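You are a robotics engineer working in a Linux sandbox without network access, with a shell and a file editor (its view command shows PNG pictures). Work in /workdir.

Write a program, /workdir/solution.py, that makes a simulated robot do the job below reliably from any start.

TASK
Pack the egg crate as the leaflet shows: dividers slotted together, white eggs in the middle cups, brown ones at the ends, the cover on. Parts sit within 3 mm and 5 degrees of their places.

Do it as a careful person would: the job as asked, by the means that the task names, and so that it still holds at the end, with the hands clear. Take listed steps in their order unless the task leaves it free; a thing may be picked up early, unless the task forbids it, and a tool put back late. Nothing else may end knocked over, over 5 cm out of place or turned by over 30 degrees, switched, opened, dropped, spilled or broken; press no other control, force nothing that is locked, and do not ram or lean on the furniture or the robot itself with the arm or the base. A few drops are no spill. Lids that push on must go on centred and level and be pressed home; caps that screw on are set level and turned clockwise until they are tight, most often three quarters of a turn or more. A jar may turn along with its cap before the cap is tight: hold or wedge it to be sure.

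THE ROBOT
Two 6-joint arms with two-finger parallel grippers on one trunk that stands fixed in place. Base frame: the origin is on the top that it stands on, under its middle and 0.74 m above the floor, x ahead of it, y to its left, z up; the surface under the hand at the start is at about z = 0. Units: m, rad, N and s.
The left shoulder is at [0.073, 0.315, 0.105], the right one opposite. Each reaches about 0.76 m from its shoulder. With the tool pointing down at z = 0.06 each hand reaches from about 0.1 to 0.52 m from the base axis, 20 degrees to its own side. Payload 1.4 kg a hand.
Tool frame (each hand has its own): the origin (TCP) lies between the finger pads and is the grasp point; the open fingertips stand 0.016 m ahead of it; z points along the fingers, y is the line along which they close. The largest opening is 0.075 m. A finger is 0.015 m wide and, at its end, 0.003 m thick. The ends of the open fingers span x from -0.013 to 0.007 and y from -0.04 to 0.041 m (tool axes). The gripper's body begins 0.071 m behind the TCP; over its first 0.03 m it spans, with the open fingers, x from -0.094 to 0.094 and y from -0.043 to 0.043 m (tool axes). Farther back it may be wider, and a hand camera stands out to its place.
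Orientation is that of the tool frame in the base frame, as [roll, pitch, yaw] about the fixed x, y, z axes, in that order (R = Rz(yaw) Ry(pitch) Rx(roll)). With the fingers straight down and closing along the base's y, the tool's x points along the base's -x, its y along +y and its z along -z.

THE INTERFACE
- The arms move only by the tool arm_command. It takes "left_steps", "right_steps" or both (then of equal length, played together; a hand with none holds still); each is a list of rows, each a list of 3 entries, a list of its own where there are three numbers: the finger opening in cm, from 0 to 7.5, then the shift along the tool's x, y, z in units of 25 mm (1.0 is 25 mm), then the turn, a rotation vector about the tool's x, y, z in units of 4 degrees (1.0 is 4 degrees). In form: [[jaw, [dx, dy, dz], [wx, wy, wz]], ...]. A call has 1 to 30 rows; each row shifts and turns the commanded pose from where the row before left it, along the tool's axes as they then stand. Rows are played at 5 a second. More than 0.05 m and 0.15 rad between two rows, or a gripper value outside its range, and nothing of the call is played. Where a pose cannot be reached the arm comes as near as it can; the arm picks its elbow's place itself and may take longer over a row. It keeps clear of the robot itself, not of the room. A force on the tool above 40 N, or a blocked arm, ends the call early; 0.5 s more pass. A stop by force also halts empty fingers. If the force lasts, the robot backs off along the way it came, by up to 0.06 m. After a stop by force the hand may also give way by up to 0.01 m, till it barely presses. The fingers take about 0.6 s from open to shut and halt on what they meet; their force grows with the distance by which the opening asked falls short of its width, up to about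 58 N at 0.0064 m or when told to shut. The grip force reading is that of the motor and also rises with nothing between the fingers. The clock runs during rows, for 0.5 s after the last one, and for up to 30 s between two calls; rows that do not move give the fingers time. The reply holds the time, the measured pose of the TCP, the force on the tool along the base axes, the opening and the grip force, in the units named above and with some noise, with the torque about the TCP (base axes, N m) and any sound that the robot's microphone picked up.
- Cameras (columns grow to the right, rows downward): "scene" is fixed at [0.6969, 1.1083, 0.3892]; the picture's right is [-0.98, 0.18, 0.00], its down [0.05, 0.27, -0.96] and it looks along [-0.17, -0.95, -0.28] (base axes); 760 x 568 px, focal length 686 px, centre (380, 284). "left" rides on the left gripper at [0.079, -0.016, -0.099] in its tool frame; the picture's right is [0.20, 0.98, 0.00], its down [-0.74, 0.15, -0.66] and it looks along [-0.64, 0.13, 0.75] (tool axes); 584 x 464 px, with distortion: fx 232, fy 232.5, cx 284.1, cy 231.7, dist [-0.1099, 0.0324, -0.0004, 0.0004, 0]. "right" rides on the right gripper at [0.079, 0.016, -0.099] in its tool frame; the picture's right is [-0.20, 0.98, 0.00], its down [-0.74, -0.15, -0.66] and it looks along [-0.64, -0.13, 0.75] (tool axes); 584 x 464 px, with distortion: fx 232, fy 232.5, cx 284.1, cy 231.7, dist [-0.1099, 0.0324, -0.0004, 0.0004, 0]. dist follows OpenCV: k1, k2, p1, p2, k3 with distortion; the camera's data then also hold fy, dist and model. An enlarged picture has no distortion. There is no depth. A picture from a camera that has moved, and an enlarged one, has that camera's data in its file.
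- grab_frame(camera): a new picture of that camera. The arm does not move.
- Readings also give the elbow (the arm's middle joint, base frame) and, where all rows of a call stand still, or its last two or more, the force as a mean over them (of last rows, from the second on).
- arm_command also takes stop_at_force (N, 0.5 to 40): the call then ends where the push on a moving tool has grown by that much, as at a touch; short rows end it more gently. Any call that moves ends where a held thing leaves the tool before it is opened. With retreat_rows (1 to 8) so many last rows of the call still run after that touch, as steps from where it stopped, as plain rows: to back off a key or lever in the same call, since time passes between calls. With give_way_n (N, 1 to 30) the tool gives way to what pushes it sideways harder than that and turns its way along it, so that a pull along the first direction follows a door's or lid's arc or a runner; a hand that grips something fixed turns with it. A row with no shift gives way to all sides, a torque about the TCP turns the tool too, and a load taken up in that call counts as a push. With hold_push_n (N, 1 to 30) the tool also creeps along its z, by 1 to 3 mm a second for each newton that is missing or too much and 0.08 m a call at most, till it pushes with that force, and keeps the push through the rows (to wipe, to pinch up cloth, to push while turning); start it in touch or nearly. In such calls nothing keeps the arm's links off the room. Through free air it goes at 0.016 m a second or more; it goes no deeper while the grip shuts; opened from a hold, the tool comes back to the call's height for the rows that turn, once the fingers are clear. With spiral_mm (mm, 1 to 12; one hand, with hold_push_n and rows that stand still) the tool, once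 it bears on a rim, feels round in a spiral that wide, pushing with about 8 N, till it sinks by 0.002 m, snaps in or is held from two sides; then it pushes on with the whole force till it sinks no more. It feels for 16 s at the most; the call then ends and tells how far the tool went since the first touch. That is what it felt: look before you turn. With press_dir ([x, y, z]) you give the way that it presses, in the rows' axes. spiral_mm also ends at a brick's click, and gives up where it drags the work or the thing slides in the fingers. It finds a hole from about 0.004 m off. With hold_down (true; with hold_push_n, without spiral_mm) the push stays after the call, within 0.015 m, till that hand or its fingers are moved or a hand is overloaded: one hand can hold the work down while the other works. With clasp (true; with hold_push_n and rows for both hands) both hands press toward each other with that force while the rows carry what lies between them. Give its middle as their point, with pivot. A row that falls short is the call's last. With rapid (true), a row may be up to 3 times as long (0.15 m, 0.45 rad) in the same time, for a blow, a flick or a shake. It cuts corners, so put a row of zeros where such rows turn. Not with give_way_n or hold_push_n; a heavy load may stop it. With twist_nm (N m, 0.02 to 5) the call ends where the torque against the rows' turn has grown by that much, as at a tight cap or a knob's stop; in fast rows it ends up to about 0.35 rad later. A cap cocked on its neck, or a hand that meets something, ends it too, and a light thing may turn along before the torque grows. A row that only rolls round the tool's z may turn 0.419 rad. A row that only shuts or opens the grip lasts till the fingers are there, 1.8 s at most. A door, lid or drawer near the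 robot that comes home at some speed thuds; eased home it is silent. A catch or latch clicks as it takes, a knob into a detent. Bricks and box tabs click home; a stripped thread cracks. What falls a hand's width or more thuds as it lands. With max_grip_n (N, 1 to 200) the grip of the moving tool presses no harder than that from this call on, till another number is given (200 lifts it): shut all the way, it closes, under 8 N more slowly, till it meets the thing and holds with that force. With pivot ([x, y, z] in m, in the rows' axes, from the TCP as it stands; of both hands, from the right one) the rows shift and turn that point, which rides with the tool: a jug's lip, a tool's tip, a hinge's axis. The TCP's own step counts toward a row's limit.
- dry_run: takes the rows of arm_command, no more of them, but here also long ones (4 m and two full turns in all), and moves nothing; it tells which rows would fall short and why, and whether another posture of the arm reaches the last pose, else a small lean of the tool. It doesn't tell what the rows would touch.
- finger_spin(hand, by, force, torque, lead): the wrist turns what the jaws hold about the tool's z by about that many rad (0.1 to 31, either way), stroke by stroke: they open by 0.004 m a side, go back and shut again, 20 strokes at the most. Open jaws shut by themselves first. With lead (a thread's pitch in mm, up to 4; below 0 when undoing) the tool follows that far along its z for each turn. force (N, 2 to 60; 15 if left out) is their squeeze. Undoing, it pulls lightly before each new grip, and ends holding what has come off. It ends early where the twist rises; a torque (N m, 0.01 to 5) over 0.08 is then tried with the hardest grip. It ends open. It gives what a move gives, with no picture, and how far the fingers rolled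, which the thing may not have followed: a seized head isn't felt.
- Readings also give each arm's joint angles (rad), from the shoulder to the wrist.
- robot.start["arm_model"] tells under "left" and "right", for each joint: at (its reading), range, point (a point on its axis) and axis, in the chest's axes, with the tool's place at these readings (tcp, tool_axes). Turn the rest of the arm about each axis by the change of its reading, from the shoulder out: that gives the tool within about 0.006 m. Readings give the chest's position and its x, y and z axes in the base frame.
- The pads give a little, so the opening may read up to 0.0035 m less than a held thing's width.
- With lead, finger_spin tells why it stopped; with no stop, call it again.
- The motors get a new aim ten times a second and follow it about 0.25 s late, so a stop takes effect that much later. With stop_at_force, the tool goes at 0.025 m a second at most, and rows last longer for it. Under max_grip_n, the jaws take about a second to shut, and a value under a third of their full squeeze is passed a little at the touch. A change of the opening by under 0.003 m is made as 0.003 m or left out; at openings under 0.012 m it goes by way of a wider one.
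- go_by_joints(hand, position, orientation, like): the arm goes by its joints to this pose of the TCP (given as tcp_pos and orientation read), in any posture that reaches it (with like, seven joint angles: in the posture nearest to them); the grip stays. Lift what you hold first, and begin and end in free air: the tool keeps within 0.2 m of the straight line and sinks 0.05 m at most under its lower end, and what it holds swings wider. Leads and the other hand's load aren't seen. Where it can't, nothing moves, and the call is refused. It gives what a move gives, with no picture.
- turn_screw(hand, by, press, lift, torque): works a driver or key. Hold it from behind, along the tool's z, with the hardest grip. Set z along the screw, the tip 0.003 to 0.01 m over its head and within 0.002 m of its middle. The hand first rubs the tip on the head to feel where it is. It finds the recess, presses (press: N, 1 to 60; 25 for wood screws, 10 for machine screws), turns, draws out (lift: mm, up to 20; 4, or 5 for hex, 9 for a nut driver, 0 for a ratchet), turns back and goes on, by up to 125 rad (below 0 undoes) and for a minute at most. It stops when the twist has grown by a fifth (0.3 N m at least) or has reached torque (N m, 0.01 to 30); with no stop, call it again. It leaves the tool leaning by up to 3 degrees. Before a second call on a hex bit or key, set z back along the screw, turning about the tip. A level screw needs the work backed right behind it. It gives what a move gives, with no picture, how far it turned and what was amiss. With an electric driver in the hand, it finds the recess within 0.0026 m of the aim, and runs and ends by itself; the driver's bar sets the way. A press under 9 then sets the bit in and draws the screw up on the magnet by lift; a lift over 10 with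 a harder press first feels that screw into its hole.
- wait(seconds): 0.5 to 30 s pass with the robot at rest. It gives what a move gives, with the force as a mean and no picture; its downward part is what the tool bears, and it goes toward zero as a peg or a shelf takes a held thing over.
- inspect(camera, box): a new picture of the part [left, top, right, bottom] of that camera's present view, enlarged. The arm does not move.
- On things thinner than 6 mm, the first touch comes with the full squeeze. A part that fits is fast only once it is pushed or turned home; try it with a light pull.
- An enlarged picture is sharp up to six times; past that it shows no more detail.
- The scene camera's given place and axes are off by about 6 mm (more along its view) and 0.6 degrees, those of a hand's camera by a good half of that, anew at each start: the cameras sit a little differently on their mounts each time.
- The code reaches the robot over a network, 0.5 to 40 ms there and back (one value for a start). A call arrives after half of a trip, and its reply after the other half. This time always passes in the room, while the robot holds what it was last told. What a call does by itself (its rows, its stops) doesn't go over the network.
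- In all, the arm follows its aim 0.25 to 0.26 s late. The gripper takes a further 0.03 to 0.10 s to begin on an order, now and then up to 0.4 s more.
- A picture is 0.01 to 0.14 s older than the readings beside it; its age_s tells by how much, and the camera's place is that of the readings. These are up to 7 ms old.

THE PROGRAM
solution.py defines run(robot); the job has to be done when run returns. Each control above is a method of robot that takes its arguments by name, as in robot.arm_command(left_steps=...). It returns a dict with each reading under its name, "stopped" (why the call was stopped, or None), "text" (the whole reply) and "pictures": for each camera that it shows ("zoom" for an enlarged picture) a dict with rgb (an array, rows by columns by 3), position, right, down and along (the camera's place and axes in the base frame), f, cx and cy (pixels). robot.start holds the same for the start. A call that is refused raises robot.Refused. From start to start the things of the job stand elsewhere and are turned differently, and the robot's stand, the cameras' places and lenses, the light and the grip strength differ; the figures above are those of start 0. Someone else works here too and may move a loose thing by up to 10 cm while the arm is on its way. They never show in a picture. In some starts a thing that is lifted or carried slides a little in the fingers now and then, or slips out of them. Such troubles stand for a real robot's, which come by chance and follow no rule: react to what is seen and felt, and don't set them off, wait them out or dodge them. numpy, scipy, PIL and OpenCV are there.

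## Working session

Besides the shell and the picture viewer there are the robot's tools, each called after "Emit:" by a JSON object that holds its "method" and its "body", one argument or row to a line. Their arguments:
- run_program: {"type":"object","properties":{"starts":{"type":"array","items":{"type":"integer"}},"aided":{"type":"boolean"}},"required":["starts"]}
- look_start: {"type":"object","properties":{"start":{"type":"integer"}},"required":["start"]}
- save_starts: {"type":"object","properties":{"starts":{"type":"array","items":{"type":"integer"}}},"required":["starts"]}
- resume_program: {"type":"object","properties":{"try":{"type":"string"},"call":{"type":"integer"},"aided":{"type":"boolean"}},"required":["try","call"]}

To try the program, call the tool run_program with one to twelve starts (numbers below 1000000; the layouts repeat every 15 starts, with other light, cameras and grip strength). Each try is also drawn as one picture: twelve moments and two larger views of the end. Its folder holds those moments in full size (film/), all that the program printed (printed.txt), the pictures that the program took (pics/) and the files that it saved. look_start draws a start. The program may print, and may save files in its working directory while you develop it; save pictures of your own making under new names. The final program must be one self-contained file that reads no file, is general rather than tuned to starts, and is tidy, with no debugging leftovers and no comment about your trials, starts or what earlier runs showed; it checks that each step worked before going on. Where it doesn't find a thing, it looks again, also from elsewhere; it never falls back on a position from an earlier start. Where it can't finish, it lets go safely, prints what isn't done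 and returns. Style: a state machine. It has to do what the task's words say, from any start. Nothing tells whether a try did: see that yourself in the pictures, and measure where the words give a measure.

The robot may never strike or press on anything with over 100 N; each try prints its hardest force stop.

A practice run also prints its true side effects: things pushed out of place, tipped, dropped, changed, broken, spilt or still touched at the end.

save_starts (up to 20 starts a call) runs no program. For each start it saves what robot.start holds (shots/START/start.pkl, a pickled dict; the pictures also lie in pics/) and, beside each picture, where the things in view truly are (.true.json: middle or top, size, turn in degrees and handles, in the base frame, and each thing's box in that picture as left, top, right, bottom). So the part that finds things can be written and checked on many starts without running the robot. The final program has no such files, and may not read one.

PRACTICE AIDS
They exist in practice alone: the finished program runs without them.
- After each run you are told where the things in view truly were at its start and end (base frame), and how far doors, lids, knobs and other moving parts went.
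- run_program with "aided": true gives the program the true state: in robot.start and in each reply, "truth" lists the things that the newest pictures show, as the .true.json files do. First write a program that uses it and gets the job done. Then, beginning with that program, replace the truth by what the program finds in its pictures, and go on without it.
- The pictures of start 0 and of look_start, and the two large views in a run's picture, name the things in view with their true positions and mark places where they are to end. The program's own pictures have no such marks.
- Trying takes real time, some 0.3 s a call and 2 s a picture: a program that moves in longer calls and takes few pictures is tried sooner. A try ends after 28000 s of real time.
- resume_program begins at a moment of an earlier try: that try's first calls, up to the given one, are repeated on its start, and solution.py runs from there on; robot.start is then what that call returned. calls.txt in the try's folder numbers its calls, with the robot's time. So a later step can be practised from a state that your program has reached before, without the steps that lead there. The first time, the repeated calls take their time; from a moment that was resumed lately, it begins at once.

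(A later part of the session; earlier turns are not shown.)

```bash
cd /workdir; ls; ls src dev; wc -l src/*; ls runs | tail -15
```

```text
__pycache__
bak
dev
pics
runs
shots
solution.py
src
start0
v
dev:
build.sh
cal3.py
cal4.py
cal5.py
cal6.py
cal7.py
cal_crate.py
cal_rest.py
cal_rest2.py
col.py
drop.py
ed.py
err2.py
err3.py
err4.py
err5.py
errmodel.py
exp1.py
exp10.py
exp11.py
exp12.py
exp13.py
exp14.py
exp15.py
exp16.py
exp17.py
exp2.py
exp3.py
exp4.py
exp5.py
exp6.py
exp7.py
exp8.py
exp9.py
fake.py
guard.pkl
hooks.py
job.py
kin0.py
lib.py
mont.py
plot.py
sh.sh
sum.py
sum.sh
t1.py
t10.py
t11.py
t12.py
t13.py
t14.py
t15.py
t16.py
t17.py
t2.py
t3.py
t4.py
t5.py
t6.py
t7.py
t8.py
t9.py
util.py
vm.py

src:
01_geom.py
02_shape.py
03_view.py
04_parts.py
05_robot.py
06_map.py
07_arm.py
08_world.py
09_find.py
10_survey.py
11_plan.py
12_scout.py
13_hands.py
14_job.py
    89 src/01_geom.py
   199 src/02_shape.py
   239 src/03_view.py
    89 src/04_parts.py
   138 src/05_robot.py
   139 src/06_map.py
   282 src/07_arm.py
   143 src/08_world.py
   103 src/09_find.py
   222 src/10_survey.py
   226 src/11_plan.py
   118 src/12_scout.py
   234 src/13_hands.py
   184 src/14_job.py
  2405 total
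040_start37
041_start37
042_start41
043_start41
044_start0
045_start37
045_start41
045_start44
046_start31
046_start32
046_start33
046_start34
046_start38
046_start39
046_start40
```

```bash
cd /workdir; cat src/13_hands.py
```

```text
# ---------------------------------------------------------------- taking and putting

# How a thing may lie in the fingers when they have shut, and how it may slide later; about the TCP.
GRIPPED = {"flat": spread(mm(1, 0.3, 1), np.array([0.6, 0.7, 0.3]) * DEG), "round": spread(mm(1, 0.5, 1), 2 * DEG)}
SLID = {"flat": spread(mm(4, 0.3, 4), np.array([1, 5, 1]) * DEG), "round": spread(mm(4, 0.5, 4), 8 * DEG)}
KNOCKED, TILTED = spread(mm(3, 3, 4), 6 * DEG), spread(1 * MM, 8 * DEG)
JOSTLED = resting(1 * MM, 0.3 * DEG)
# The height over its seat at which a thing may first touch, and how widely it feels round when blocked.
ENTRY = {"long": 19 * MM, "short": 26 * MM, "cover": 20 * MM}
DITHER = {"long": (0.7 * MM, 0.3 * MM, 0.22 * DEG), "short": (0.7 * MM, 0.3 * MM, 0.33 * DEG),
          "cover": (3.5 * MM, 3.5 * MM, 1.2 * DEG)}
PUSH, MOST_BLOCKS = 3 * MM, 12
# The rows of a peck, sideways and upward. The swing to one side takes up the joints' play alike each time.
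PECK = [mm(0, side, up) for side, up in ((0, 17), (2.5, 17), (2.5, 17), (0, 17), (0, 13), (0, 9), (0, 5), (0, 2), (0, 0), (0, 0))]


def build(thing):
    return "round" if thing.name in EGGS else "flat"


def slide(load):
    """How a thing may have slid in the fingers, along the base axes."""
    return turned(about(SLID[build(load)], load.offset[:3, 3]), load.holder.T)


def misfit(thing, place):
    """The distance and the angle by which a thing is off a place."""
    off = inv(place.T) @ thing.T
    spin = 0 if thing.name in EGGS else abs(math.remainder(yaw_of(off), math.pi))
    return np.linalg.norm(off[:3, 3]), max(angle(off[:3, 2], Z), spin)


def sits(thing, place):
    distance, tilt = misfit(thing, place)
    return distance < 2.6 * MM and tilt < 3.5 * DEG


class Hands:
    """Takes things up and puts them down, looking as it goes."""

    def __init__(self, world, survey, scout):
        self.world, self.survey, self.scout = world, survey, scout

    def look(self, camera, *things, enlarge=False, dim=True):
        """Measures these things in a new view; it is a setback if one has gone, or doesn't show in good light."""
        world, things = self.world, [thing for thing in things if thing is not Table]
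        view = world.picture(camera, Body(Group([thing.body() for thing in things]), np.eye(4)) if enlarge else None)
        for thing in things:
            if thing in world.arms:
                world.observe(view, thing)
                continue
            if thing.holder in world.arms:
                world.observe(view, thing, 0.42, slide(thing))
                continue
            if thing in world.large and thing.holder is Table:
                seen = self.survey.follow(view, thing, dim)
            elif thing.name in DIVIDERS and thing.holder is world.crate:
                # Deep in its grooves it shows too little to be missed; only a clear fit counts.
                seen = world.observe(view, thing, 0.5, turned(ASKEW, thing.T)) or None
            elif thing.name in DIVIDERS:
                seen = world.observe(view, thing, 0.42, turned(ASKEW, thing.T))
                thing.found = seen is not False or dim
            else:
                seen = world.observe(view, thing, 0.35, KNOCKED)
                thing.found = seen is not False or thing is world.cover
            if not thing.found or seen is False and not dim:
                raise Setback(f"the {thing.name} one isn't where it was")

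    def glance(self, egg):
        """Adds the scene camera's view of an egg, whose tilt toward the hand's camera hardly shows in that."""
        world = self.world
        world.observe(world.picture(world.scene, egg.body()), egg, 0.6, TILTED)

    def hover(self, arm, above, height, *things):
        """Goes to a height over a pose that goes with these things, and sees to it that it still does
        and that the robot would let the hand come down."""
        planned = above(height)
        if self.scout.reach(arm, planned):
            self.look(arm.camera, *things, dim=False)
            if distance_between(planned, above(height)) > 25 * MM:
                raise Setback("things have moved")
            if not arm.barred([arm.read_for(above(share * height)) for share in (1, 0.5, 0, -0.05)]):
                arm.settle(above(height), 3.5 * MM, 1.2 * DEG, 2)
                return
        arm.refused.append(above(0))
        raise Setback(f"the {arm.name} arm finds no free way")

    def lift(self, arm, height):
        arm.move(arm.hovering(arm.T, height)[0], 12 * MM)

    def holds(self, arm, handling):
        return max(handling.width - 5 * MM, 0.4 * MM) < arm.width < handling.width + 4 * MM

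    def take(self, plan):
        arm, thing, handling = plan.arm, plan.thing, plan.handling

        def above(height):
            return arm.hovering(thing.T @ plan.hold, height)[0]

        if thing.name in EGGS and angle(thing.T[:3, 2], Z) > 5 * DEG:
            self.glance(thing)
        arm.jaw = handling.opening
        self.hover(arm, above, handling.lift, arm, thing.holder, thing)
        arm.move(above(2 * MM))
        self.look(arm.camera, thing.holder, thing)
        arm.settle(above(0), 1.2 * MM, 0.7 * DEG, 4)
        # Shutting centres the thing, and squares it if it is flat.
        off = gap(np.eye(4), inv(arm.T) @ above(0)) * ((1, 0, 1, 0, 1, 0) if build(thing) == "flat" else (1, 0, 1, 1, 1, 1))
        in_hand = nudged(np.eye(4), off) @ inv(plan.hold)
        arm.grip(0, handling.force)
        if not self.holds(arm, handling):
            arm.grip(handling.opening)
            thing.loosen(turned(ASKEW, thing.T) if thing.name in DIVIDERS else KNOCKED)
            raise Setback(f"the grip on the {thing.name} one failed")
        thing.put(arm, in_hand, about(GRIPPED[build(thing)], in_hand[:3, 3]))
        arm.load = thing
        self.lift(arm, handling.lift + 5 * MM)
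        if not self.holds(arm, handling):
            raise Setback(f"the {thing.name} one slipped")
        self.look(arm.camera, thing)

    def put(self, plan, place, spin):
        """Puts the load in a place. Where it doesn't go in, the hand looks anew at how it holds it."""
        world, arm, load, handling, holder = self.world, plan.arm, plan.thing, plan.handling, place.holder
        entry = ENTRY.get(place.kind, 4 * MM)

        def above(height):
            return arm.hovering(place.T @ spin @ inv(load.offset), height, place.T[:3, 3])[0]

        self.hover(arm, above, handling.lift_for(place), holder, *[load] * (load.name in EGGS))
        if load.name in EGGS:
            self.glance(load)
        else:
            # The hand's camera sees only the near part of a large load, and that nearly edge on.
            self.look(world.scene, holder, load, enlarge=True)
            self.look(arm.camera, load)
        arm.move(above(entry + 5 * MM), 12 * MM)
        arm.settle(above(entry + 5 * MM), 1.5 * MM, 0.5 * DEG, 2)
        self.look(arm.camera, holder, *[load] * (load.name not in DIVIDERS))
        if not self.holds(arm, handling):
            raise Setback(f"the {load.name} one slipped")
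        leeway = 15 * MM if holder is Table else 4 * MM
        if not (self.peck(arm, place, spin) if place.kind in ENTRY else self.set_down(arm, place.T @ spin, leeway)):
            self.lift(arm, handling.lift_for(place))
            load.loosen(slide(load))
            if holder is world.crate:
                holder.loosen(JOSTLED)
            raise Setback(f"the {load.name} one doesn't go in")
        arm.load = None
        world.seat(load, place, place.offset @ spin, placed=True)
        arm.grip(handling.release)
        self.lift(arm, handling.lift)
        self.look(arm.camera, holder, load)

    def put_back(self, plan):
        """Sets the load down where it was taken, or else where it is."""
        arm = plan.arm
        arm.travel(arm.hovering(plan.origin @ inv(plan.thing.offset), plan.handling.lift)[0], self.world.obstacles(arm))
        self.set_down(arm, shifted(plan.thing.T, Z * (plan.origin[2, 3] - plan.thing.at[2])), 15 * MM, 40)
        arm.load, plan.thing.found = None, False
        arm.grip(plan.handling.opening)
        self.lift(arm, plan.handling.lift)

    def steer(self, arm, miss, drop):
        """The aim that corrects this much of the load's pose and lies so far under the hand."""
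        load = arm.load
        aim = nudged(arm.aim, gap(arm.T, nudged(load.T, miss * (1, 1, 0, 1, 1, 1)) @ inv(load.offset)))
        aim[2, 3] = arm.read[2, 3] - drop
        return aim

    def set_down(self, arm, seat, leeway, steps=8):
        """Lowers the load until it bears lightly; tells whether that is within the leeway of its seat."""
        stalls = 0
        for _ in range(steps):
            before = arm.load.at[2]
            aim = self.steer(arm, 0.6 * gap(arm.load.T, seat), 6.5 * MM)
            arm.play([between(arm.aim, aim, 0.5), aim, aim])
            stalls = stalls + 1 if before - arm.load.at[2] < 1.2 * MM else 0
            if stalls and arm.load.at[2] - seat[2, 3] < (4 * MM if stalls < 3 else leeway):
                arm.rise(3 * MM)
                return True
        return False

    def peck(self, arm, place, spin):
        """Lowers the load into a narrow seat in light pushes. Where it is blocked, the hand looks how far off
        it is, lifts it and comes down anew; if that doesn't help it feels round as well."""
        world, load, seat = self.world, arm.load, place.T @ spin
        aside, lag, blocks, stuck = np.eye(4), 1.5 * MM, 0, False
        lowest = load.at[2] - seat[2, 3]
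        while blocks <= MOST_BLOCKS:
            miss, rows = 0.5 * gap(load.T, seat @ aside), [Z * 1.2 * MM, 0, 0]
            if stuck:
                place.holder.loosen(JOSTLED / 9)
                world.observe(world.picture(arm.camera), place.holder, 0.3)
                seat, before = place.T @ spin, aside
                aside = flat(*DRAWS[blocks, :3] * DITHER[load.name] * np.clip((blocks - 2) / 6, 0, 1))
                miss = (0.65 * gap(load.T, seat @ before) + gap(seat @ before, seat @ aside)) * (1, 1, 0, 0, 0, 1)
                rows = PECK @ seat[:3, :3].T
            push = PUSH if 11 * MM < lowest < 23 * MM else 2 * PUSH
            aim = self.steer(arm, miss, load.at[2] - seat[2, 3] - lowest + push + lag)
            arm.play([shifted(aim, row) for row in rows])
            height = load.at[2] - seat[2, 3]
            sunk, lowest = lowest - height, min(lowest, height)
            stuck = sunk < 1.2 * MM
            if height < (4 * MM if stuck else -1 * MM):
                arm.rise(arm.read[2, 3] - arm.aim[2, 3] - lag)
                return True
            if height > 18.5 * MM and lag < 5 * MM:
                lag, stuck = min(lag + 0.7 * max(push - sunk, 0), 5 * MM), False
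            blocks += stuck
        return False

    def drag(self, arm, hook, pull):
        """Hooks the shut fingers into the cover's top and draws it nearer."""
        cover = self.world.cover

        def above(height):
            return arm.hovering(cover.T @ hook, height)[0]

        arm.jaw = 0.0
        self.hover(arm, above, 40 * MM, cover)
        arm.move(above(18 * MM))
        self.look(arm.camera, cover)
        arm.settle(above(18 * MM), 1.5 * MM, 1 * DEG, 3)
        arm.move(above(0), 6 * MM)
        arm.settle(above(0), 2 * MM, 1.5 * DEG, 2)
        start = arm.at
        arm.shift(np.r_[pull, 0, 0, 0], 6 * MM)
        cover.put(Table, shifted(cover.T, 0.85 * (arm.at - start) * (1, 1, 0)), resting(10 * MM, 6 * DEG))
        arm.shift(np.r_[-6 * MM * unit(pull), 0, 0, 0])
        self.lift(arm, 45 * MM)
        self.look(arm.camera, cover)
```

```bash
cd /workdir; cat src/14_job.py
```

```text
# ---------------------------------------------------------------- the job

# Setbacks allowed since a thing last reached its goal: of one kind, and in all.
MOST_ALIKE, MOST_SETBACKS = 4, 10
MOST_STEPS, MOST_RESEATS = 300, 10


class Job:
    """The state machine: each state is a method that returns the next state."""

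    def __init__(self, robot):
        self.world = World(robot)
        self.survey, self.planner = Survey(self.world), Planner(self.world)
        self.scout = Scout(self.world, self.survey)
        self.hands = Hands(self.world, self.survey, self.scout)
        self.plan, self.arm = None, None
        self.setbacks, self.unfound, self.reseats, self.inspected = [], None, 0, False

    def run(self):
        state = self.search
        for step in itertools.count():
            try:
                state = state()
            except (Setback, self.world.robot.Refused) as trouble:
                print(f"Setback: {trouble}.")
                self.setbacks.append(str(trouble))
                state = None if state == self.retire else self.recover
            if state is None:
                return self.report()
            if self.stalled(0 if state == self.choose else 2) or step > MOST_STEPS:
                state = self.retire

    def stalled(self, grace):
        alike = max(map(self.setbacks.count, self.setbacks), default=0)
        return len(self.setbacks) > MOST_SETBACKS + grace or alike > MOST_ALIKE + grace

    def open_goals(self):
        return [goal for goal in self.world.goals if not self.fills(self.world.occupant(goal), goal)]

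    def strays(self):
        return [egg for egg in self.world.named(*EGGS) if egg in self.survey.strays]

    def fills(self, thing, goal):
        return thing is not None and goal in self.world.goals and thing.name == goal.kind

    def free(self, places, thing):
        return [(place, 0.0) for place in places if place.kind in (thing.name, "egg" * (thing.name in EGGS))
                and self.world.occupant(place) is None]

    def plan_for(self, thing):
        """A plan that takes a thing to its goal, or to a rest from which it gets there more easily."""
        world, planner, goals = self.world, self.planner, self.free(self.world.goals, thing)
        plan = planner.direct(thing, goals)
        if plan and (plan.cost < EASY or thing.name not in EGGS):
            return plan
        rests = self.free(world.cups + world.slots, thing) + goals * (thing.name in EGGS)
        if thing is world.cover and planner.can_take(thing):
            rests = planner.table_spots(self.scout.views_toward(thing))
        return cheapest([plan, planner.by_way_of(thing, rests, goals)])

    # ---- states

    def search(self):
        """Looks about until every thing is found, or there is nowhere left to look from."""
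        for view in self.scout.views(self.arm):
            self.survey.take_in(view)
            if not self.survey.missing():
                break
        self.unfound = self.survey.missing()
        for thing in self.world.named(*DIVIDERS):
            self.judge(thing)
        return self.choose

    def choose(self):
        """Decides on the next thing to move, in the leaflet's order."""
        world, goals = self.world, self.open_goals()
        if self.arm and self.arm.load:
            return self.put
        if not goals:
            return self.retire
        if self.survey.missing() != self.unfound:
            return self.search
        if not world.crate.known:
            self.unfound = None
            raise Setback("the crate isn't found")
        kind = goals[0].kind
        if kind == "cover" and not self.inspected:
            return self.inspect
        if kind in EGGS and self.strays():
            return self.examine
        things = [thing for thing in world.named(*(EGG_COUNT if kind in EGGS else [kind]))
                  if thing.known and not self.fills(thing, thing.place)]
        things.sort(key=lambda thing: (thing.place is not None, thing.name != "white"))
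        for thing in things:
            self.plan = self.plan_for(thing)
            if self.plan:
                return self.take
        if kind == "cover" and things:
            return self.drag
        self.unfound = None
        self.survey.strays.update(things)
        raise Setback(f"no {kind} one can be brought to its place")

    def examine(self):
        egg = self.strays()[0]
        self.scout.examine(egg)
        self.judge(egg)
        return self.choose

    def take(self):
        self.arm = self.plan.arm
        try:
            self.hands.take(self.plan)
        except Setback:
            self.planner.failed.append(self.plan.thing.T @ self.plan.hold)
            raise
        return self.put

    def put(self):
        world, arm, handling, load = self.world, self.arm, self.plan.handling, self.arm.load
        places = [(self.plan.place, 0.0)] + [(place, 2.0) for place, _ in self.free(world.goals, load) if self.plan.place in world.goals]
        places += [(place, 6.0) for place, _ in self.free(world.cups + world.slots, load)]
        seat = self.planner.seat(arm, handling, [entry for entry in places if entry[0].holder.known])
        if seat is None:
            self.planner.failed.append(self.plan.origin @ self.plan.hold)
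            self.hands.put_back(self.plan)
            raise Setback(f"there is no way to put the {load.name} one in")
        self.inspected &= load is world.cover
        self.hands.put(self.plan, *seat)
        self.judge(load)
        if self.fills(load, load.place):
            self.setbacks.clear()
        return self.choose

    def judge(self, thing):
        """Takes a thing's place from it if it doesn't sit well there, so that it is put in anew."""
        if thing.place in self.world.goals and not sits(thing, thing.place) and self.reseats < MOST_RESEATS:
            print(f"The {thing.name} one doesn't sit well.")
            thing.place, self.reseats = None, self.reseats + 1

    def drag(self):
        self.arm, hook, pull = self.planner.hook()
        self.hands.drag(self.arm, hook, pull)
        return self.choose

    def inspect(self):
        """Looks the packed crate over from two sides before the cover goes on."""
        world, crate = self.world, self.world.crate
        for egg in world.named(*EGGS):
            egg.loosen(about(spread(0.0, 4 * DEG), -EGG_PIVOT))
        for self.arm in self.scout.visit(crate, crate.at + Z * 38 * MM, 2):
            self.hands.look(self.arm.camera, crate, *world.contents(crate), enlarge=True, dim=False)
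        for thing in world.contents(crate):
            self.judge(thing)
        self.inspected = True
        return self.choose

    def recover(self):
        """Finds out what the hand still holds and gets it clear."""
        arm, backed = self.arm, [arm for arm in self.world.arms if arm.back_off()]
        if arm is not None:
            if arm.load and not self.hands.holds(arm, self.plan.handling):
                arm.load.put(Table, arm.load.T, np.eye(6))
                arm.load.found, arm.load = False, None
            if arm.at[2] < 0.12 and arm not in backed:
                self.hands.lift(arm, 50 * MM)
        return self.choose

    def retire(self):
        """Leaves the hands empty and clear."""
        if self.arm is not None:
            if self.arm.load:
                self.hands.put_back(self.plan)
            self.scout.raise_arm(self.arm)

    def report(self):
        left = [goal.kind for goal in self.open_goals()]
        print(f"Not done: {', '.join(left)} not in place." if left else "The crate is packed.")


def run(robot):
    Job(robot).run()
```

```bash
cd /workdir; cat src/07_arm.py; cat src/04_parts.py
```

```text
# ---------------------------------------------------------------- the arms

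ROW_SHIFT, ROW_TURN = 25 * MM, 4 * DEG
JOINT_DOUBT = np.diag((np.array([0.8, 0.7, 0.8, 2.3, 1.3, 1.3]) * DEG) ** 2)
POSTURE_DOUBT = spread(1.5 * MM, 0.4 * DEG)
PLAY = spread(0.3 * MM, 0.1 * DEG)


class Setback(Exception):
    """A step didn't work; the job looks at how things stand and tries again."""


def key_width(width):
    return round(width / (0.5 * MM)) * 0.5 * MM


def distance_between(A, B):
    d = gap(A, B)
    return math.hypot(np.linalg.norm(d[:3]), 0.25 * np.linalg.norm(d[3:]))


def eased(count):
    """Shares of a way for so many rows, slow at both ends."""
    speed = np.minimum(np.minimum(np.arange(count) + 0.5, count - np.arange(count) - 0.5), 2.0)
    return np.cumsum(speed) / speed.sum()


class HandCamera:
    """The camera on a gripper. Its mount is found from where the fingers show."""

    def __init__(self, arm, chart, picture):
        self.arm, self.name, self.whole = arm, arm.name, View(picture)
        self.given = inv(arm.read) @ self.whole.T
        self.mount = chart.add(self.given, spread(mm(3.5, 2.5, 4), 0.35 * DEG))
        self.estimates = [self.mount, *arm.estimates]

    @property
    def T(self):
        return self.arm.T @ self.mount.value

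    def took(self, view):
        self.arm.read = view.T @ inv(self.given)
        self.arm.drift()
        view.camera, view.T = self, self.T
        return view


class Arm:
    """One arm: `aim` is the pose commanded, `read` the pose read and `T` the true pose as far as it is known.
    `refused` are true poses that it couldn't get to."""
    known = True

    def __init__(self, robot, chart, name):
        self.robot, self.chart, self.name, self.side = robot, chart, name, SIDES[name]
        self.take(robot.start)
        self.aim = self.home = self.last_seen = self.read
        self.jaw, self.load = WIDEST, None
        self.trail, self.halted, self.refused = [self.aim], False, []
        self.stand = chart.add(pose(turn(Y * STAND_TILT), shoulder(self.side)), spread(2 * MM, np.array([0.3, 0.6, 0.1]) * DEG))
        self.offsets = chart.add(np.zeros(6), JOINT_DOUBT)
        self.varying = chart.add(np.eye(4), POSTURE_DOUBT)
        self.estimates = [self.stand, self.offsets, self.varying]
        self.camera = HandCamera(self, chart, robot.start["pictures"][name])

    def take(self, reply):
        R = Rotation.from_euler("xyz", reply[f"{self.name}_orientation"]).as_matrix()
        self.read = pose(R, reply[f"{self.name}_tcp_pos"])
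        self.width, self.squeeze = reply[f"{self.name}_grip_width"], reply[f"{self.name}_grasp_force"]
        self.force = np.array(reply[f"{self.name}_ft_force"])

    def true_for(self, read):
        q = inverse_kinematics(read, self.side)
        T = self.stand.value @ pose(p=-shoulder(self.side)) @ self.rejointed(read, q, q + self.offsets.value + sag(q))
        T[..., :3, :3] = self.varying.value[:3, :3] @ T[..., :3, :3]
        T[..., :3, 3] += self.varying.value[:3, 3]
        return T

    def solve(self, true):
        """For true tool poses: the poses on a level stand, their joint angles, and the readings of those joints."""
        T = np.array(true)
        T[..., :3, :3] = self.varying.value[:3, :3].T @ T[..., :3, :3]
        T[..., :3, 3] -= self.varying.value[:3, 3]
        T = pose(p=shoulder(self.side)) @ inv(self.stand.value) @ T
        q = inverse_kinematics(T, self.side)
        return T, q, q - self.offsets.value - sag(q - self.offsets.value)

    def rejointed(self, T, old, new):
        return forward_kinematics(new, self.side)[0] @ np.linalg.inv(forward_kinematics(old, self.side)[0]) @ T

    def read_for(self, true):
        return self.rejointed(*self.solve(true))

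    @property
    def T(self):
        return self.true_for(self.read)

    @property
    def at(self):
        return self.T[:3, 3]

    def joints(self, true):
        """The joint readings for true tool poses; a straight elbow stays so."""
        _, q, readings = self.solve(true)
        return np.where(q[..., 2:3] > 0, readings, q)

    def hovering(self, tools, height, pivot=None):
        """True tool poses raised by a height, and leaned outward about the pivot as far as the joints need it."""
        def strained(T):
            q = self.joints(T)
            return (slack(q) < 0.05) | (q[:, 2] < STRETCHED)

        tools = pose(p=Z * height) @ tools.reshape(-1, 4, 4)
        pivots = tools[:, :3, 3] if pivot is None else np.tile(pivot + Z * height, (len(tools), 1))
        return leaned(tools, pivots, self.side, strained, np.arange(1.5 * DEG, height * 0.25 * DEG / MM, 1.5 * DEG))

    def drift(self):
        """The part of the hand's error that goes with the posture is forgotten as the arm moves on."""
        way = distance_between(self.last_seen, self.read)
        if way > 0.3 * MM:
            share = math.exp(-0.5 * (way / 0.22) ** 2)
            self.varying.value = between(np.eye(4), self.varying.value, share)
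            self.chart.fade(self.varying, share, (1 - share ** 2) * POSTURE_DOUBT + PLAY)
            self.last_seen = self.read

    def loosen(self, doubt):
        self.chart.fade(self.varying, 1, doubt)

    def body(self):
        return Body(hand_shape(key_width(self.width), self.side), self.T)

    def bodies(self, spacing=0.0, tool=None):
        """The hand and the limbs, as they stand or for another true pose of the tool."""
        tool = self.T if tool is None else tool
        corners = forward_kinematics(self.joints(tool), self.side)[1]
        return [Body(self.body().shape, tool), *(limb(a, b, LIMB_RADIUS + spacing) for a, b in zip(corners, corners[1:]))]

    # ---- moving

    def playable(self, aims):
        """These aims within the joints' limits, and with more rows where the elbow is nearly straight."""
        def strained(T):
            q = inverse_kinematics(T, self.side)
            return (q[:, 2] < 0.1) | (q[:, 3] > JOINT_HIGH[3] - 0.01)

        aims = np.array(aims)
        path = np.array([self.aim, *leaned(aims, aims[:, :3, 3], self.side, strained, np.arange(1, 30) * 0.5 * DEG)])
        elbow, rows = np.maximum(inverse_kinematics(path, self.side)[:, 2], JOINT_LOW[2]), []
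        for a, b, stretch in zip(path, path[1:], np.diff(1 / elbow)):
            count = math.ceil(max(abs(stretch) / 0.12, distance_between(a, b) / (36 * MM), 1))
            rows += [between(a, b, (k + 1) / count) for k in range(count)]
        return rows + rows[-1:] * (4 if elbow[-4:].min() < STRETCHED else 0)

    def rows(self, aims):
        """The arguments of a call that leads through these aims."""
        steps = [inv(a) @ b for a, b in zip([self.aim, *aims], aims)]
        return {f"{self.name}_steps": [[self.jaw * 100, (step[:3, 3] / ROW_SHIFT).tolist(),
                                        (turn_vector(step[:3, :3]) / ROW_TURN).tolist()] for step in steps]}

    def barred(self, aims):
        """Asks the robot whether it would halt on this way, to keep clear of itself."""
        return "would meet" in self.robot.dry_run(**self.rows(aims[::-(len(aims) // 30 + 1)][::-1]))["text"]

    def play(self, aims, **options):
        """Plays a row for each pose."""
        aims = self.playable(aims)
        for first in range(0, len(aims), 30):
            some = aims[first:first + 30]
            reply = self.robot.arm_command(**self.rows(some), **options)
            self.take(reply)
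            reached = int(np.argmin([distance_between(aim, self.read) for aim in some]))
            self.aim, self.trail = some[-1], (self.trail + some[:reached + 1])[-40:]
            if reply["stopped"] or "out of reach" in reply["text"] or distance_between(self.aim, self.read) > 40 * MM:
                self.aim, self.halted = self.read, "left the tool" not in (reply["stopped"] or "")
                self.refused += [self.true_for(aims[-1])] * self.halted
                raise Setback(f"the {self.name} arm stopped: {reply['stopped'] or 'it fell short'}")

    def back_off(self):
        """Goes back a little along the way it came if something has halted it; tells whether it did."""
        way = [self.aim]
        while self.halted and self.trail and len(way) < 5:
            aim = self.trail.pop()
            if min(distance_between(aim, passed) for passed in way) > 12 * MM:
                way.append(aim)
        self.halted = False
        if len(way) > 1:
            self.play(way[1:] + way[-1:])
        return len(way) > 1

    def shift(self, d, pace=20 * MM):
        """Shifts and turns the hand along a straight line, by the base axes."""
        way = max(np.linalg.norm(d[:3]) / pace, np.linalg.norm(d[3:]) / min(4 * pace, 0.12))
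        count = math.ceil(way) + (2 if way > 1 else 0)
        start = self.aim
        self.play([nudged(start, d * share) for share in eased(max(count, 1))] + [nudged(start, d)])

    def rise(self, height, pace=20 * MM):
        self.shift(np.r_[0, 0, height, 0, 0, 0], pace)

    def move(self, goal, pace=20 * MM):
        self.shift(gap(self.read, self.read_for(goal)), pace)

    def settle(self, goal, shift=0.8 * MM, tilt=0.4 * DEG, tries=5):
        """Works against friction and sag until the hand is at the goal; tells whether it got there."""
        for attempt in range(tries + 1):
            miss = gap(self.read, self.read_for(goal))
            if np.linalg.norm(miss[:3]) < shift and np.linalg.norm(miss[3:]) < tilt:
                return True
            if attempt == tries or np.linalg.norm(gap(self.read, self.aim)[:3]) > 15 * MM:
                return False
            self.shift(miss)

    def grip(self, width, force=200):
        self.jaw = width
        self.play([self.aim], max_grip_n=force)

    # ---- keeping clear

    def clearance(self, tools, width, bodies, load=None, cap=35 * MM, table=True):
        """For each true tool pose, how far the hand, the arm and these points of a load stay from the bodies."""
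        points = hand_points(key_width(width), self.side)
        points = points if load is None else np.vstack([points, load])
        points = points @ tools[:, :3, :3].swapaxes(1, 2) + tools[:, None, :3, 3]
        corners = forward_kinematics(self.joints(tools), self.side)[1]
        arm = np.concatenate([corners[:, 1:], *(corners[:, 2:3] * k + corners[:, 3:4] * (1 - k) for k in (0.25, 0.5, 0.75))], 1)
        result = np.full(len(tools), cap)
        if table:
            result = np.minimum(np.minimum(points[..., 2].min(1), arm[..., 2].min(1) - LIMB_RADIUS), cap)
        for body in bodies:
            result = np.minimum(result, body.distance(points, cap).min(1))
            result = np.minimum(result, body.distance(arm, cap + LIMB_RADIUS).min(1) - LIMB_RADIUS)
        return result

    def load_points(self):
        if self.load is not None:
            points = self.load.shape.points
            return apply(self.load.offset, points[::len(points) // 250 + 1])

    def routes(self, start, goal):
        """Lists of postures that lead from one to the other, the short ones first."""
        def raised(q):
            T = forward_kinematics(q, self.side)[0]
            lifted = [inverse_kinematics(shifted(T, Z * h), self.side) for h in mm(25, 50, 90)]
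            return lifted + [q + (0, -up, fold, pitch, 0, 0) for up, fold, pitch in
                             ((0.15, 0, 0), (0.3, 0, 0), (0.3, 0.2, 0.2), (0.55, 0.2, 0), (0.8, 0.6, 0), (1.0, 0.5, -0.3))]

        def usable(postures):
            return [[]] + [[q] for q in postures if slack(q) > 0.02 and outreach(q) > LEAST_OUTREACH]

        routes = [[start, *a, *b, goal] for a in usable(raised(start)) for b in usable(raised(goal))]
        routes += [[start, *a, goal] for a in usable(raised((start + goal) / 2))[1:]]
        routes += [[start, *a, *b, goal] for a, b in zip(*(usable(q + DRAWS[k::8] * 0.35 - (0, 0.3, 0, 0, 0, 0))
                                                           for k, q in enumerate((start, goal))))]
        return sorted(routes, key=lambda route: np.linalg.norm(np.diff(route, axis=0) * (1, 1.3, 1, 0.5, 0.4, 0.3), axis=1).sum())

    def travel(self, goal, bodies, margin=30 * MM, pace=32 * MM):
        """Goes to a true pose along a way that keeps clear of the bodies; tells whether there is one."""
        start, end = inverse_kinematics(self.read, self.side), self.joints(goal)
        if min(slack(start) + 0.2, slack(end)) < 0:
            return False
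        barred = 0
        for route in self.routes(start, end):
            postures = np.vstack([start, *(np.linspace(a, b, math.ceil(np.abs(b - a).max() / 0.025) + 2)[1:]
                                           for a, b in zip(route, route[1:]))])
            tools = forward_kinematics(postures, self.side)[0]
            turns = np.linalg.norm(turn_vector(tools[1:, :3, :3] @ tools[:-1, :3, :3].swapaxes(1, 2)), axis=1)
            way = np.r_[0, np.cumsum(np.maximum(np.linalg.norm(np.diff(tools[:, :3, 3], axis=0), axis=1), 0.3 * turns))]
            room = self.clearance(self.true_for(tools), max(self.width, self.jaw), bodies, self.load_points())
            need = np.minimum(room[0] + 0.2 * way, room[-1] + 0.2 * (way[-1] - way)) - 2 * MM
            if (room >= np.minimum(need, margin)).all():
                stops = eased(math.ceil(way[-1] / pace) + 2) * way[-1]
                aims = forward_kinematics(np.column_stack([np.interp(stops, way, q) for q in postures.T]), self.side)[0]
                lag = gap(self.read, self.aim)
                aims = [nudged(aim, lag * max(0, 0.75 - k / 4)) for k, aim in enumerate(aims)] + [aims[-1]]
                if not self.barred(aims):
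                    self.play(aims)
                    return True
                barred += 1
                if barred > 5:
                    break
        return False

# ---------------------------------------------------------------- the parts

def mm(*values):
    return np.array(values, float) * MM


CRATE_FEET, FLOOR_Z, WALL_Z = mm(3, 8, 24)
DIVIDER_HEIGHT = 26 * MM
HALF_LENGTH = {"long": 91.5 * MM, "short": 61.5 * MM}
CRATE_CUPS = [mm(x, y, 38) for x in (-60, 0, 60) for y in (-30, 30)]
BOARD_CUPS = [mm(x, y, 38) for x in (-78, 0, 78) for y in (-39, 39)]
# Divider frames lie in the middle of the lower edge, x along the divider.
RACK_SLOTS = [("long", flat(0, 45 * MM, 0, 6 * MM)), ("short", flat(0, 0, 0, 6 * MM)),
              ("short", flat(0, -45 * MM, 0, 6 * MM))]
CRATE_SLOTS = [("long", flat(0, 0, 0, FLOOR_Z)), ("short", flat(-30 * MM, 0, math.pi / 2, FLOOR_Z)),
               ("short", flat(30 * MM, 0, math.pi / 2, FLOOR_Z))]


def crate_shape():
    shape = Shape().box(mm(-107, 107), mm(-77, 77), mm(0.7, 7.4), WOOD)
    shape.box(mm(-88, 88), mm(-58, 58), mm(1, 8), FLOOR, 0)
    for s in (-1, 1):
        shape.box(mm(-97, 97), s * mm(62.5, 67), mm(7, 24), WOOD)
        shape.box(s * mm(92.5, 97), mm(-67, 67), mm(7, 24), WOOD)
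        for span in (mm(-92.5, -32.7), mm(-27.3, 27.3), mm(32.7, 92.5)):
            shape.box(span, s * mm(58, 62.5), mm(7, 24), WOOD)
        for span in (mm(-62.5, -2.7), mm(2.7, 62.5)):
            shape.box(s * mm(88, 92.5), span, mm(7, 24), WOOD)
    for x, y, _ in CRATE_CUPS:
        shape.ring(x, y, *mm(15.5, 21, 8, 21))
    return shape


def divider_shape(kind):
    shape, end = Shape(), HALF_LENGTH[kind] / MM - 0.15
    teeth = [(-end, -32.6), (-27.4, 27.4), (32.6, end)] if kind == "long" else [(-end, -2.6), (2.6, end)]
    outlines = [[(-end, 0), (end, 0), (end, 12.5), (-end, 12.5)]]
    outlines += [[(a, 12.5), (b, 12.5), (b, 23.4), (b - 2.6, 26), (a + 2.6, 26), (a, 23.4)] for a, b in teeth]
    for outline in outlines:
        shape.hull([mm(x, y, z if kind == "long" else 26 - z) for x, z in outline for y in (-2, 2)], TEAK, 3 * MM, 8)
    return shape


def rack_shape():
    shape = Shape().box(mm(-40, 40), mm(-65, 65), mm(0.5, 5.6), WOOD)
    for y, s, t in itertools.product((-45, 0, 45), (-1, 1), (-1, 1)):
        shape.box(s * mm(12.2, 23.7), mm(y + 3.4 * t, y + 10.9 * t), mm(5.6, 13.8), WOOD)
    return shape


def board_shape():
    shape = Shape().box(mm(-115, 115), mm(-71.5, 71.5), mm(0.5, 5.8), WOOD)
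    for x, y, _ in BOARD_CUPS:
        shape.ring(x, y, *mm(15.5, 21, 6, 19))
    return shape


def cover_shape():
    shape = Shape()
    wall = ((0, 0), (0, 66), (6, 66), (6, 2.6), (3, 0))
    for s in (-1, 1):
        shape.hull([mm(x, s * (74.5 - d), z) for x in (-104.5, 104.5) for d, z in wall], WOOD)
        shape.hull([mm(s * (104.5 - d), y, z) for y in (-74.5, 74.5) for d, z in wall], WOOD)
        shape.box(mm(-104.4, 104.4), s * mm(52.6, 74.4), mm(66, 70.8), WOOD)
    shape.box(mm(-104.4, 104.4), mm(-12.9, 12.9), mm(66, 70.8), WOOD)
    return shape.box(mm(-39.2, 39.2), mm(-7.4, 7.4), mm(70.8, 92.2), HANDLE)


def leaflet_shape():
    """A tent of card; it is known by the drawings on its face."""
    side = ((-97, 0), (-97, 4), (52, 266), (58, 264), (97, 0))
    shape = Shape().hull([mm(x, y, z) for x in (-210, 210) for y, z in side], PAPER, 0)
    up, out = unit([0, 149, 262]), unit([0, -262, 149])
    for drawing in (((56, 15), (56, 113), (194.5, 113), (194.5, 15)),
                    ((-95, 47), (-93, 78), (-60, 127), (39, 94), (40, 67), (7, 13)),
                    ((-199, 47), (-198, 68), (-177, 100), (-109, 77), (-109, 57), (-131, 25)),
                    ((-199, 182), (-177, 221), (-109, 199), (-131, 159))):
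        shape.hull([mm(x, -97, 4) + (s * up + d * out) * MM for x, s in drawing for d in (-1, 0.2)], FLOOR, 6 * MM)
    return shape


SHAPES = {"leaflet": leaflet_shape(), "cover": cover_shape(), "crate": crate_shape(), "board": board_shape(),
          "rack": rack_shape(), "long": divider_shape("long"), "short": divider_shape("short"),
          "brown": EggShape(BROWN), "white": EggShape(WHITE), "egg": EggShape(BROWN)}
EGG_COUNT = {"white": 2, "brown": 4}
# The bench stands against a wall. The board and the rack are screwed down lengthwise, this far from it.
WALL = Shape().box((0, 0.5), (-2, 2), (-0.1, 1.5), PAPER, 0)
FROM_WALL = {"board": 475 * MM, "rack": 515 * MM}
```

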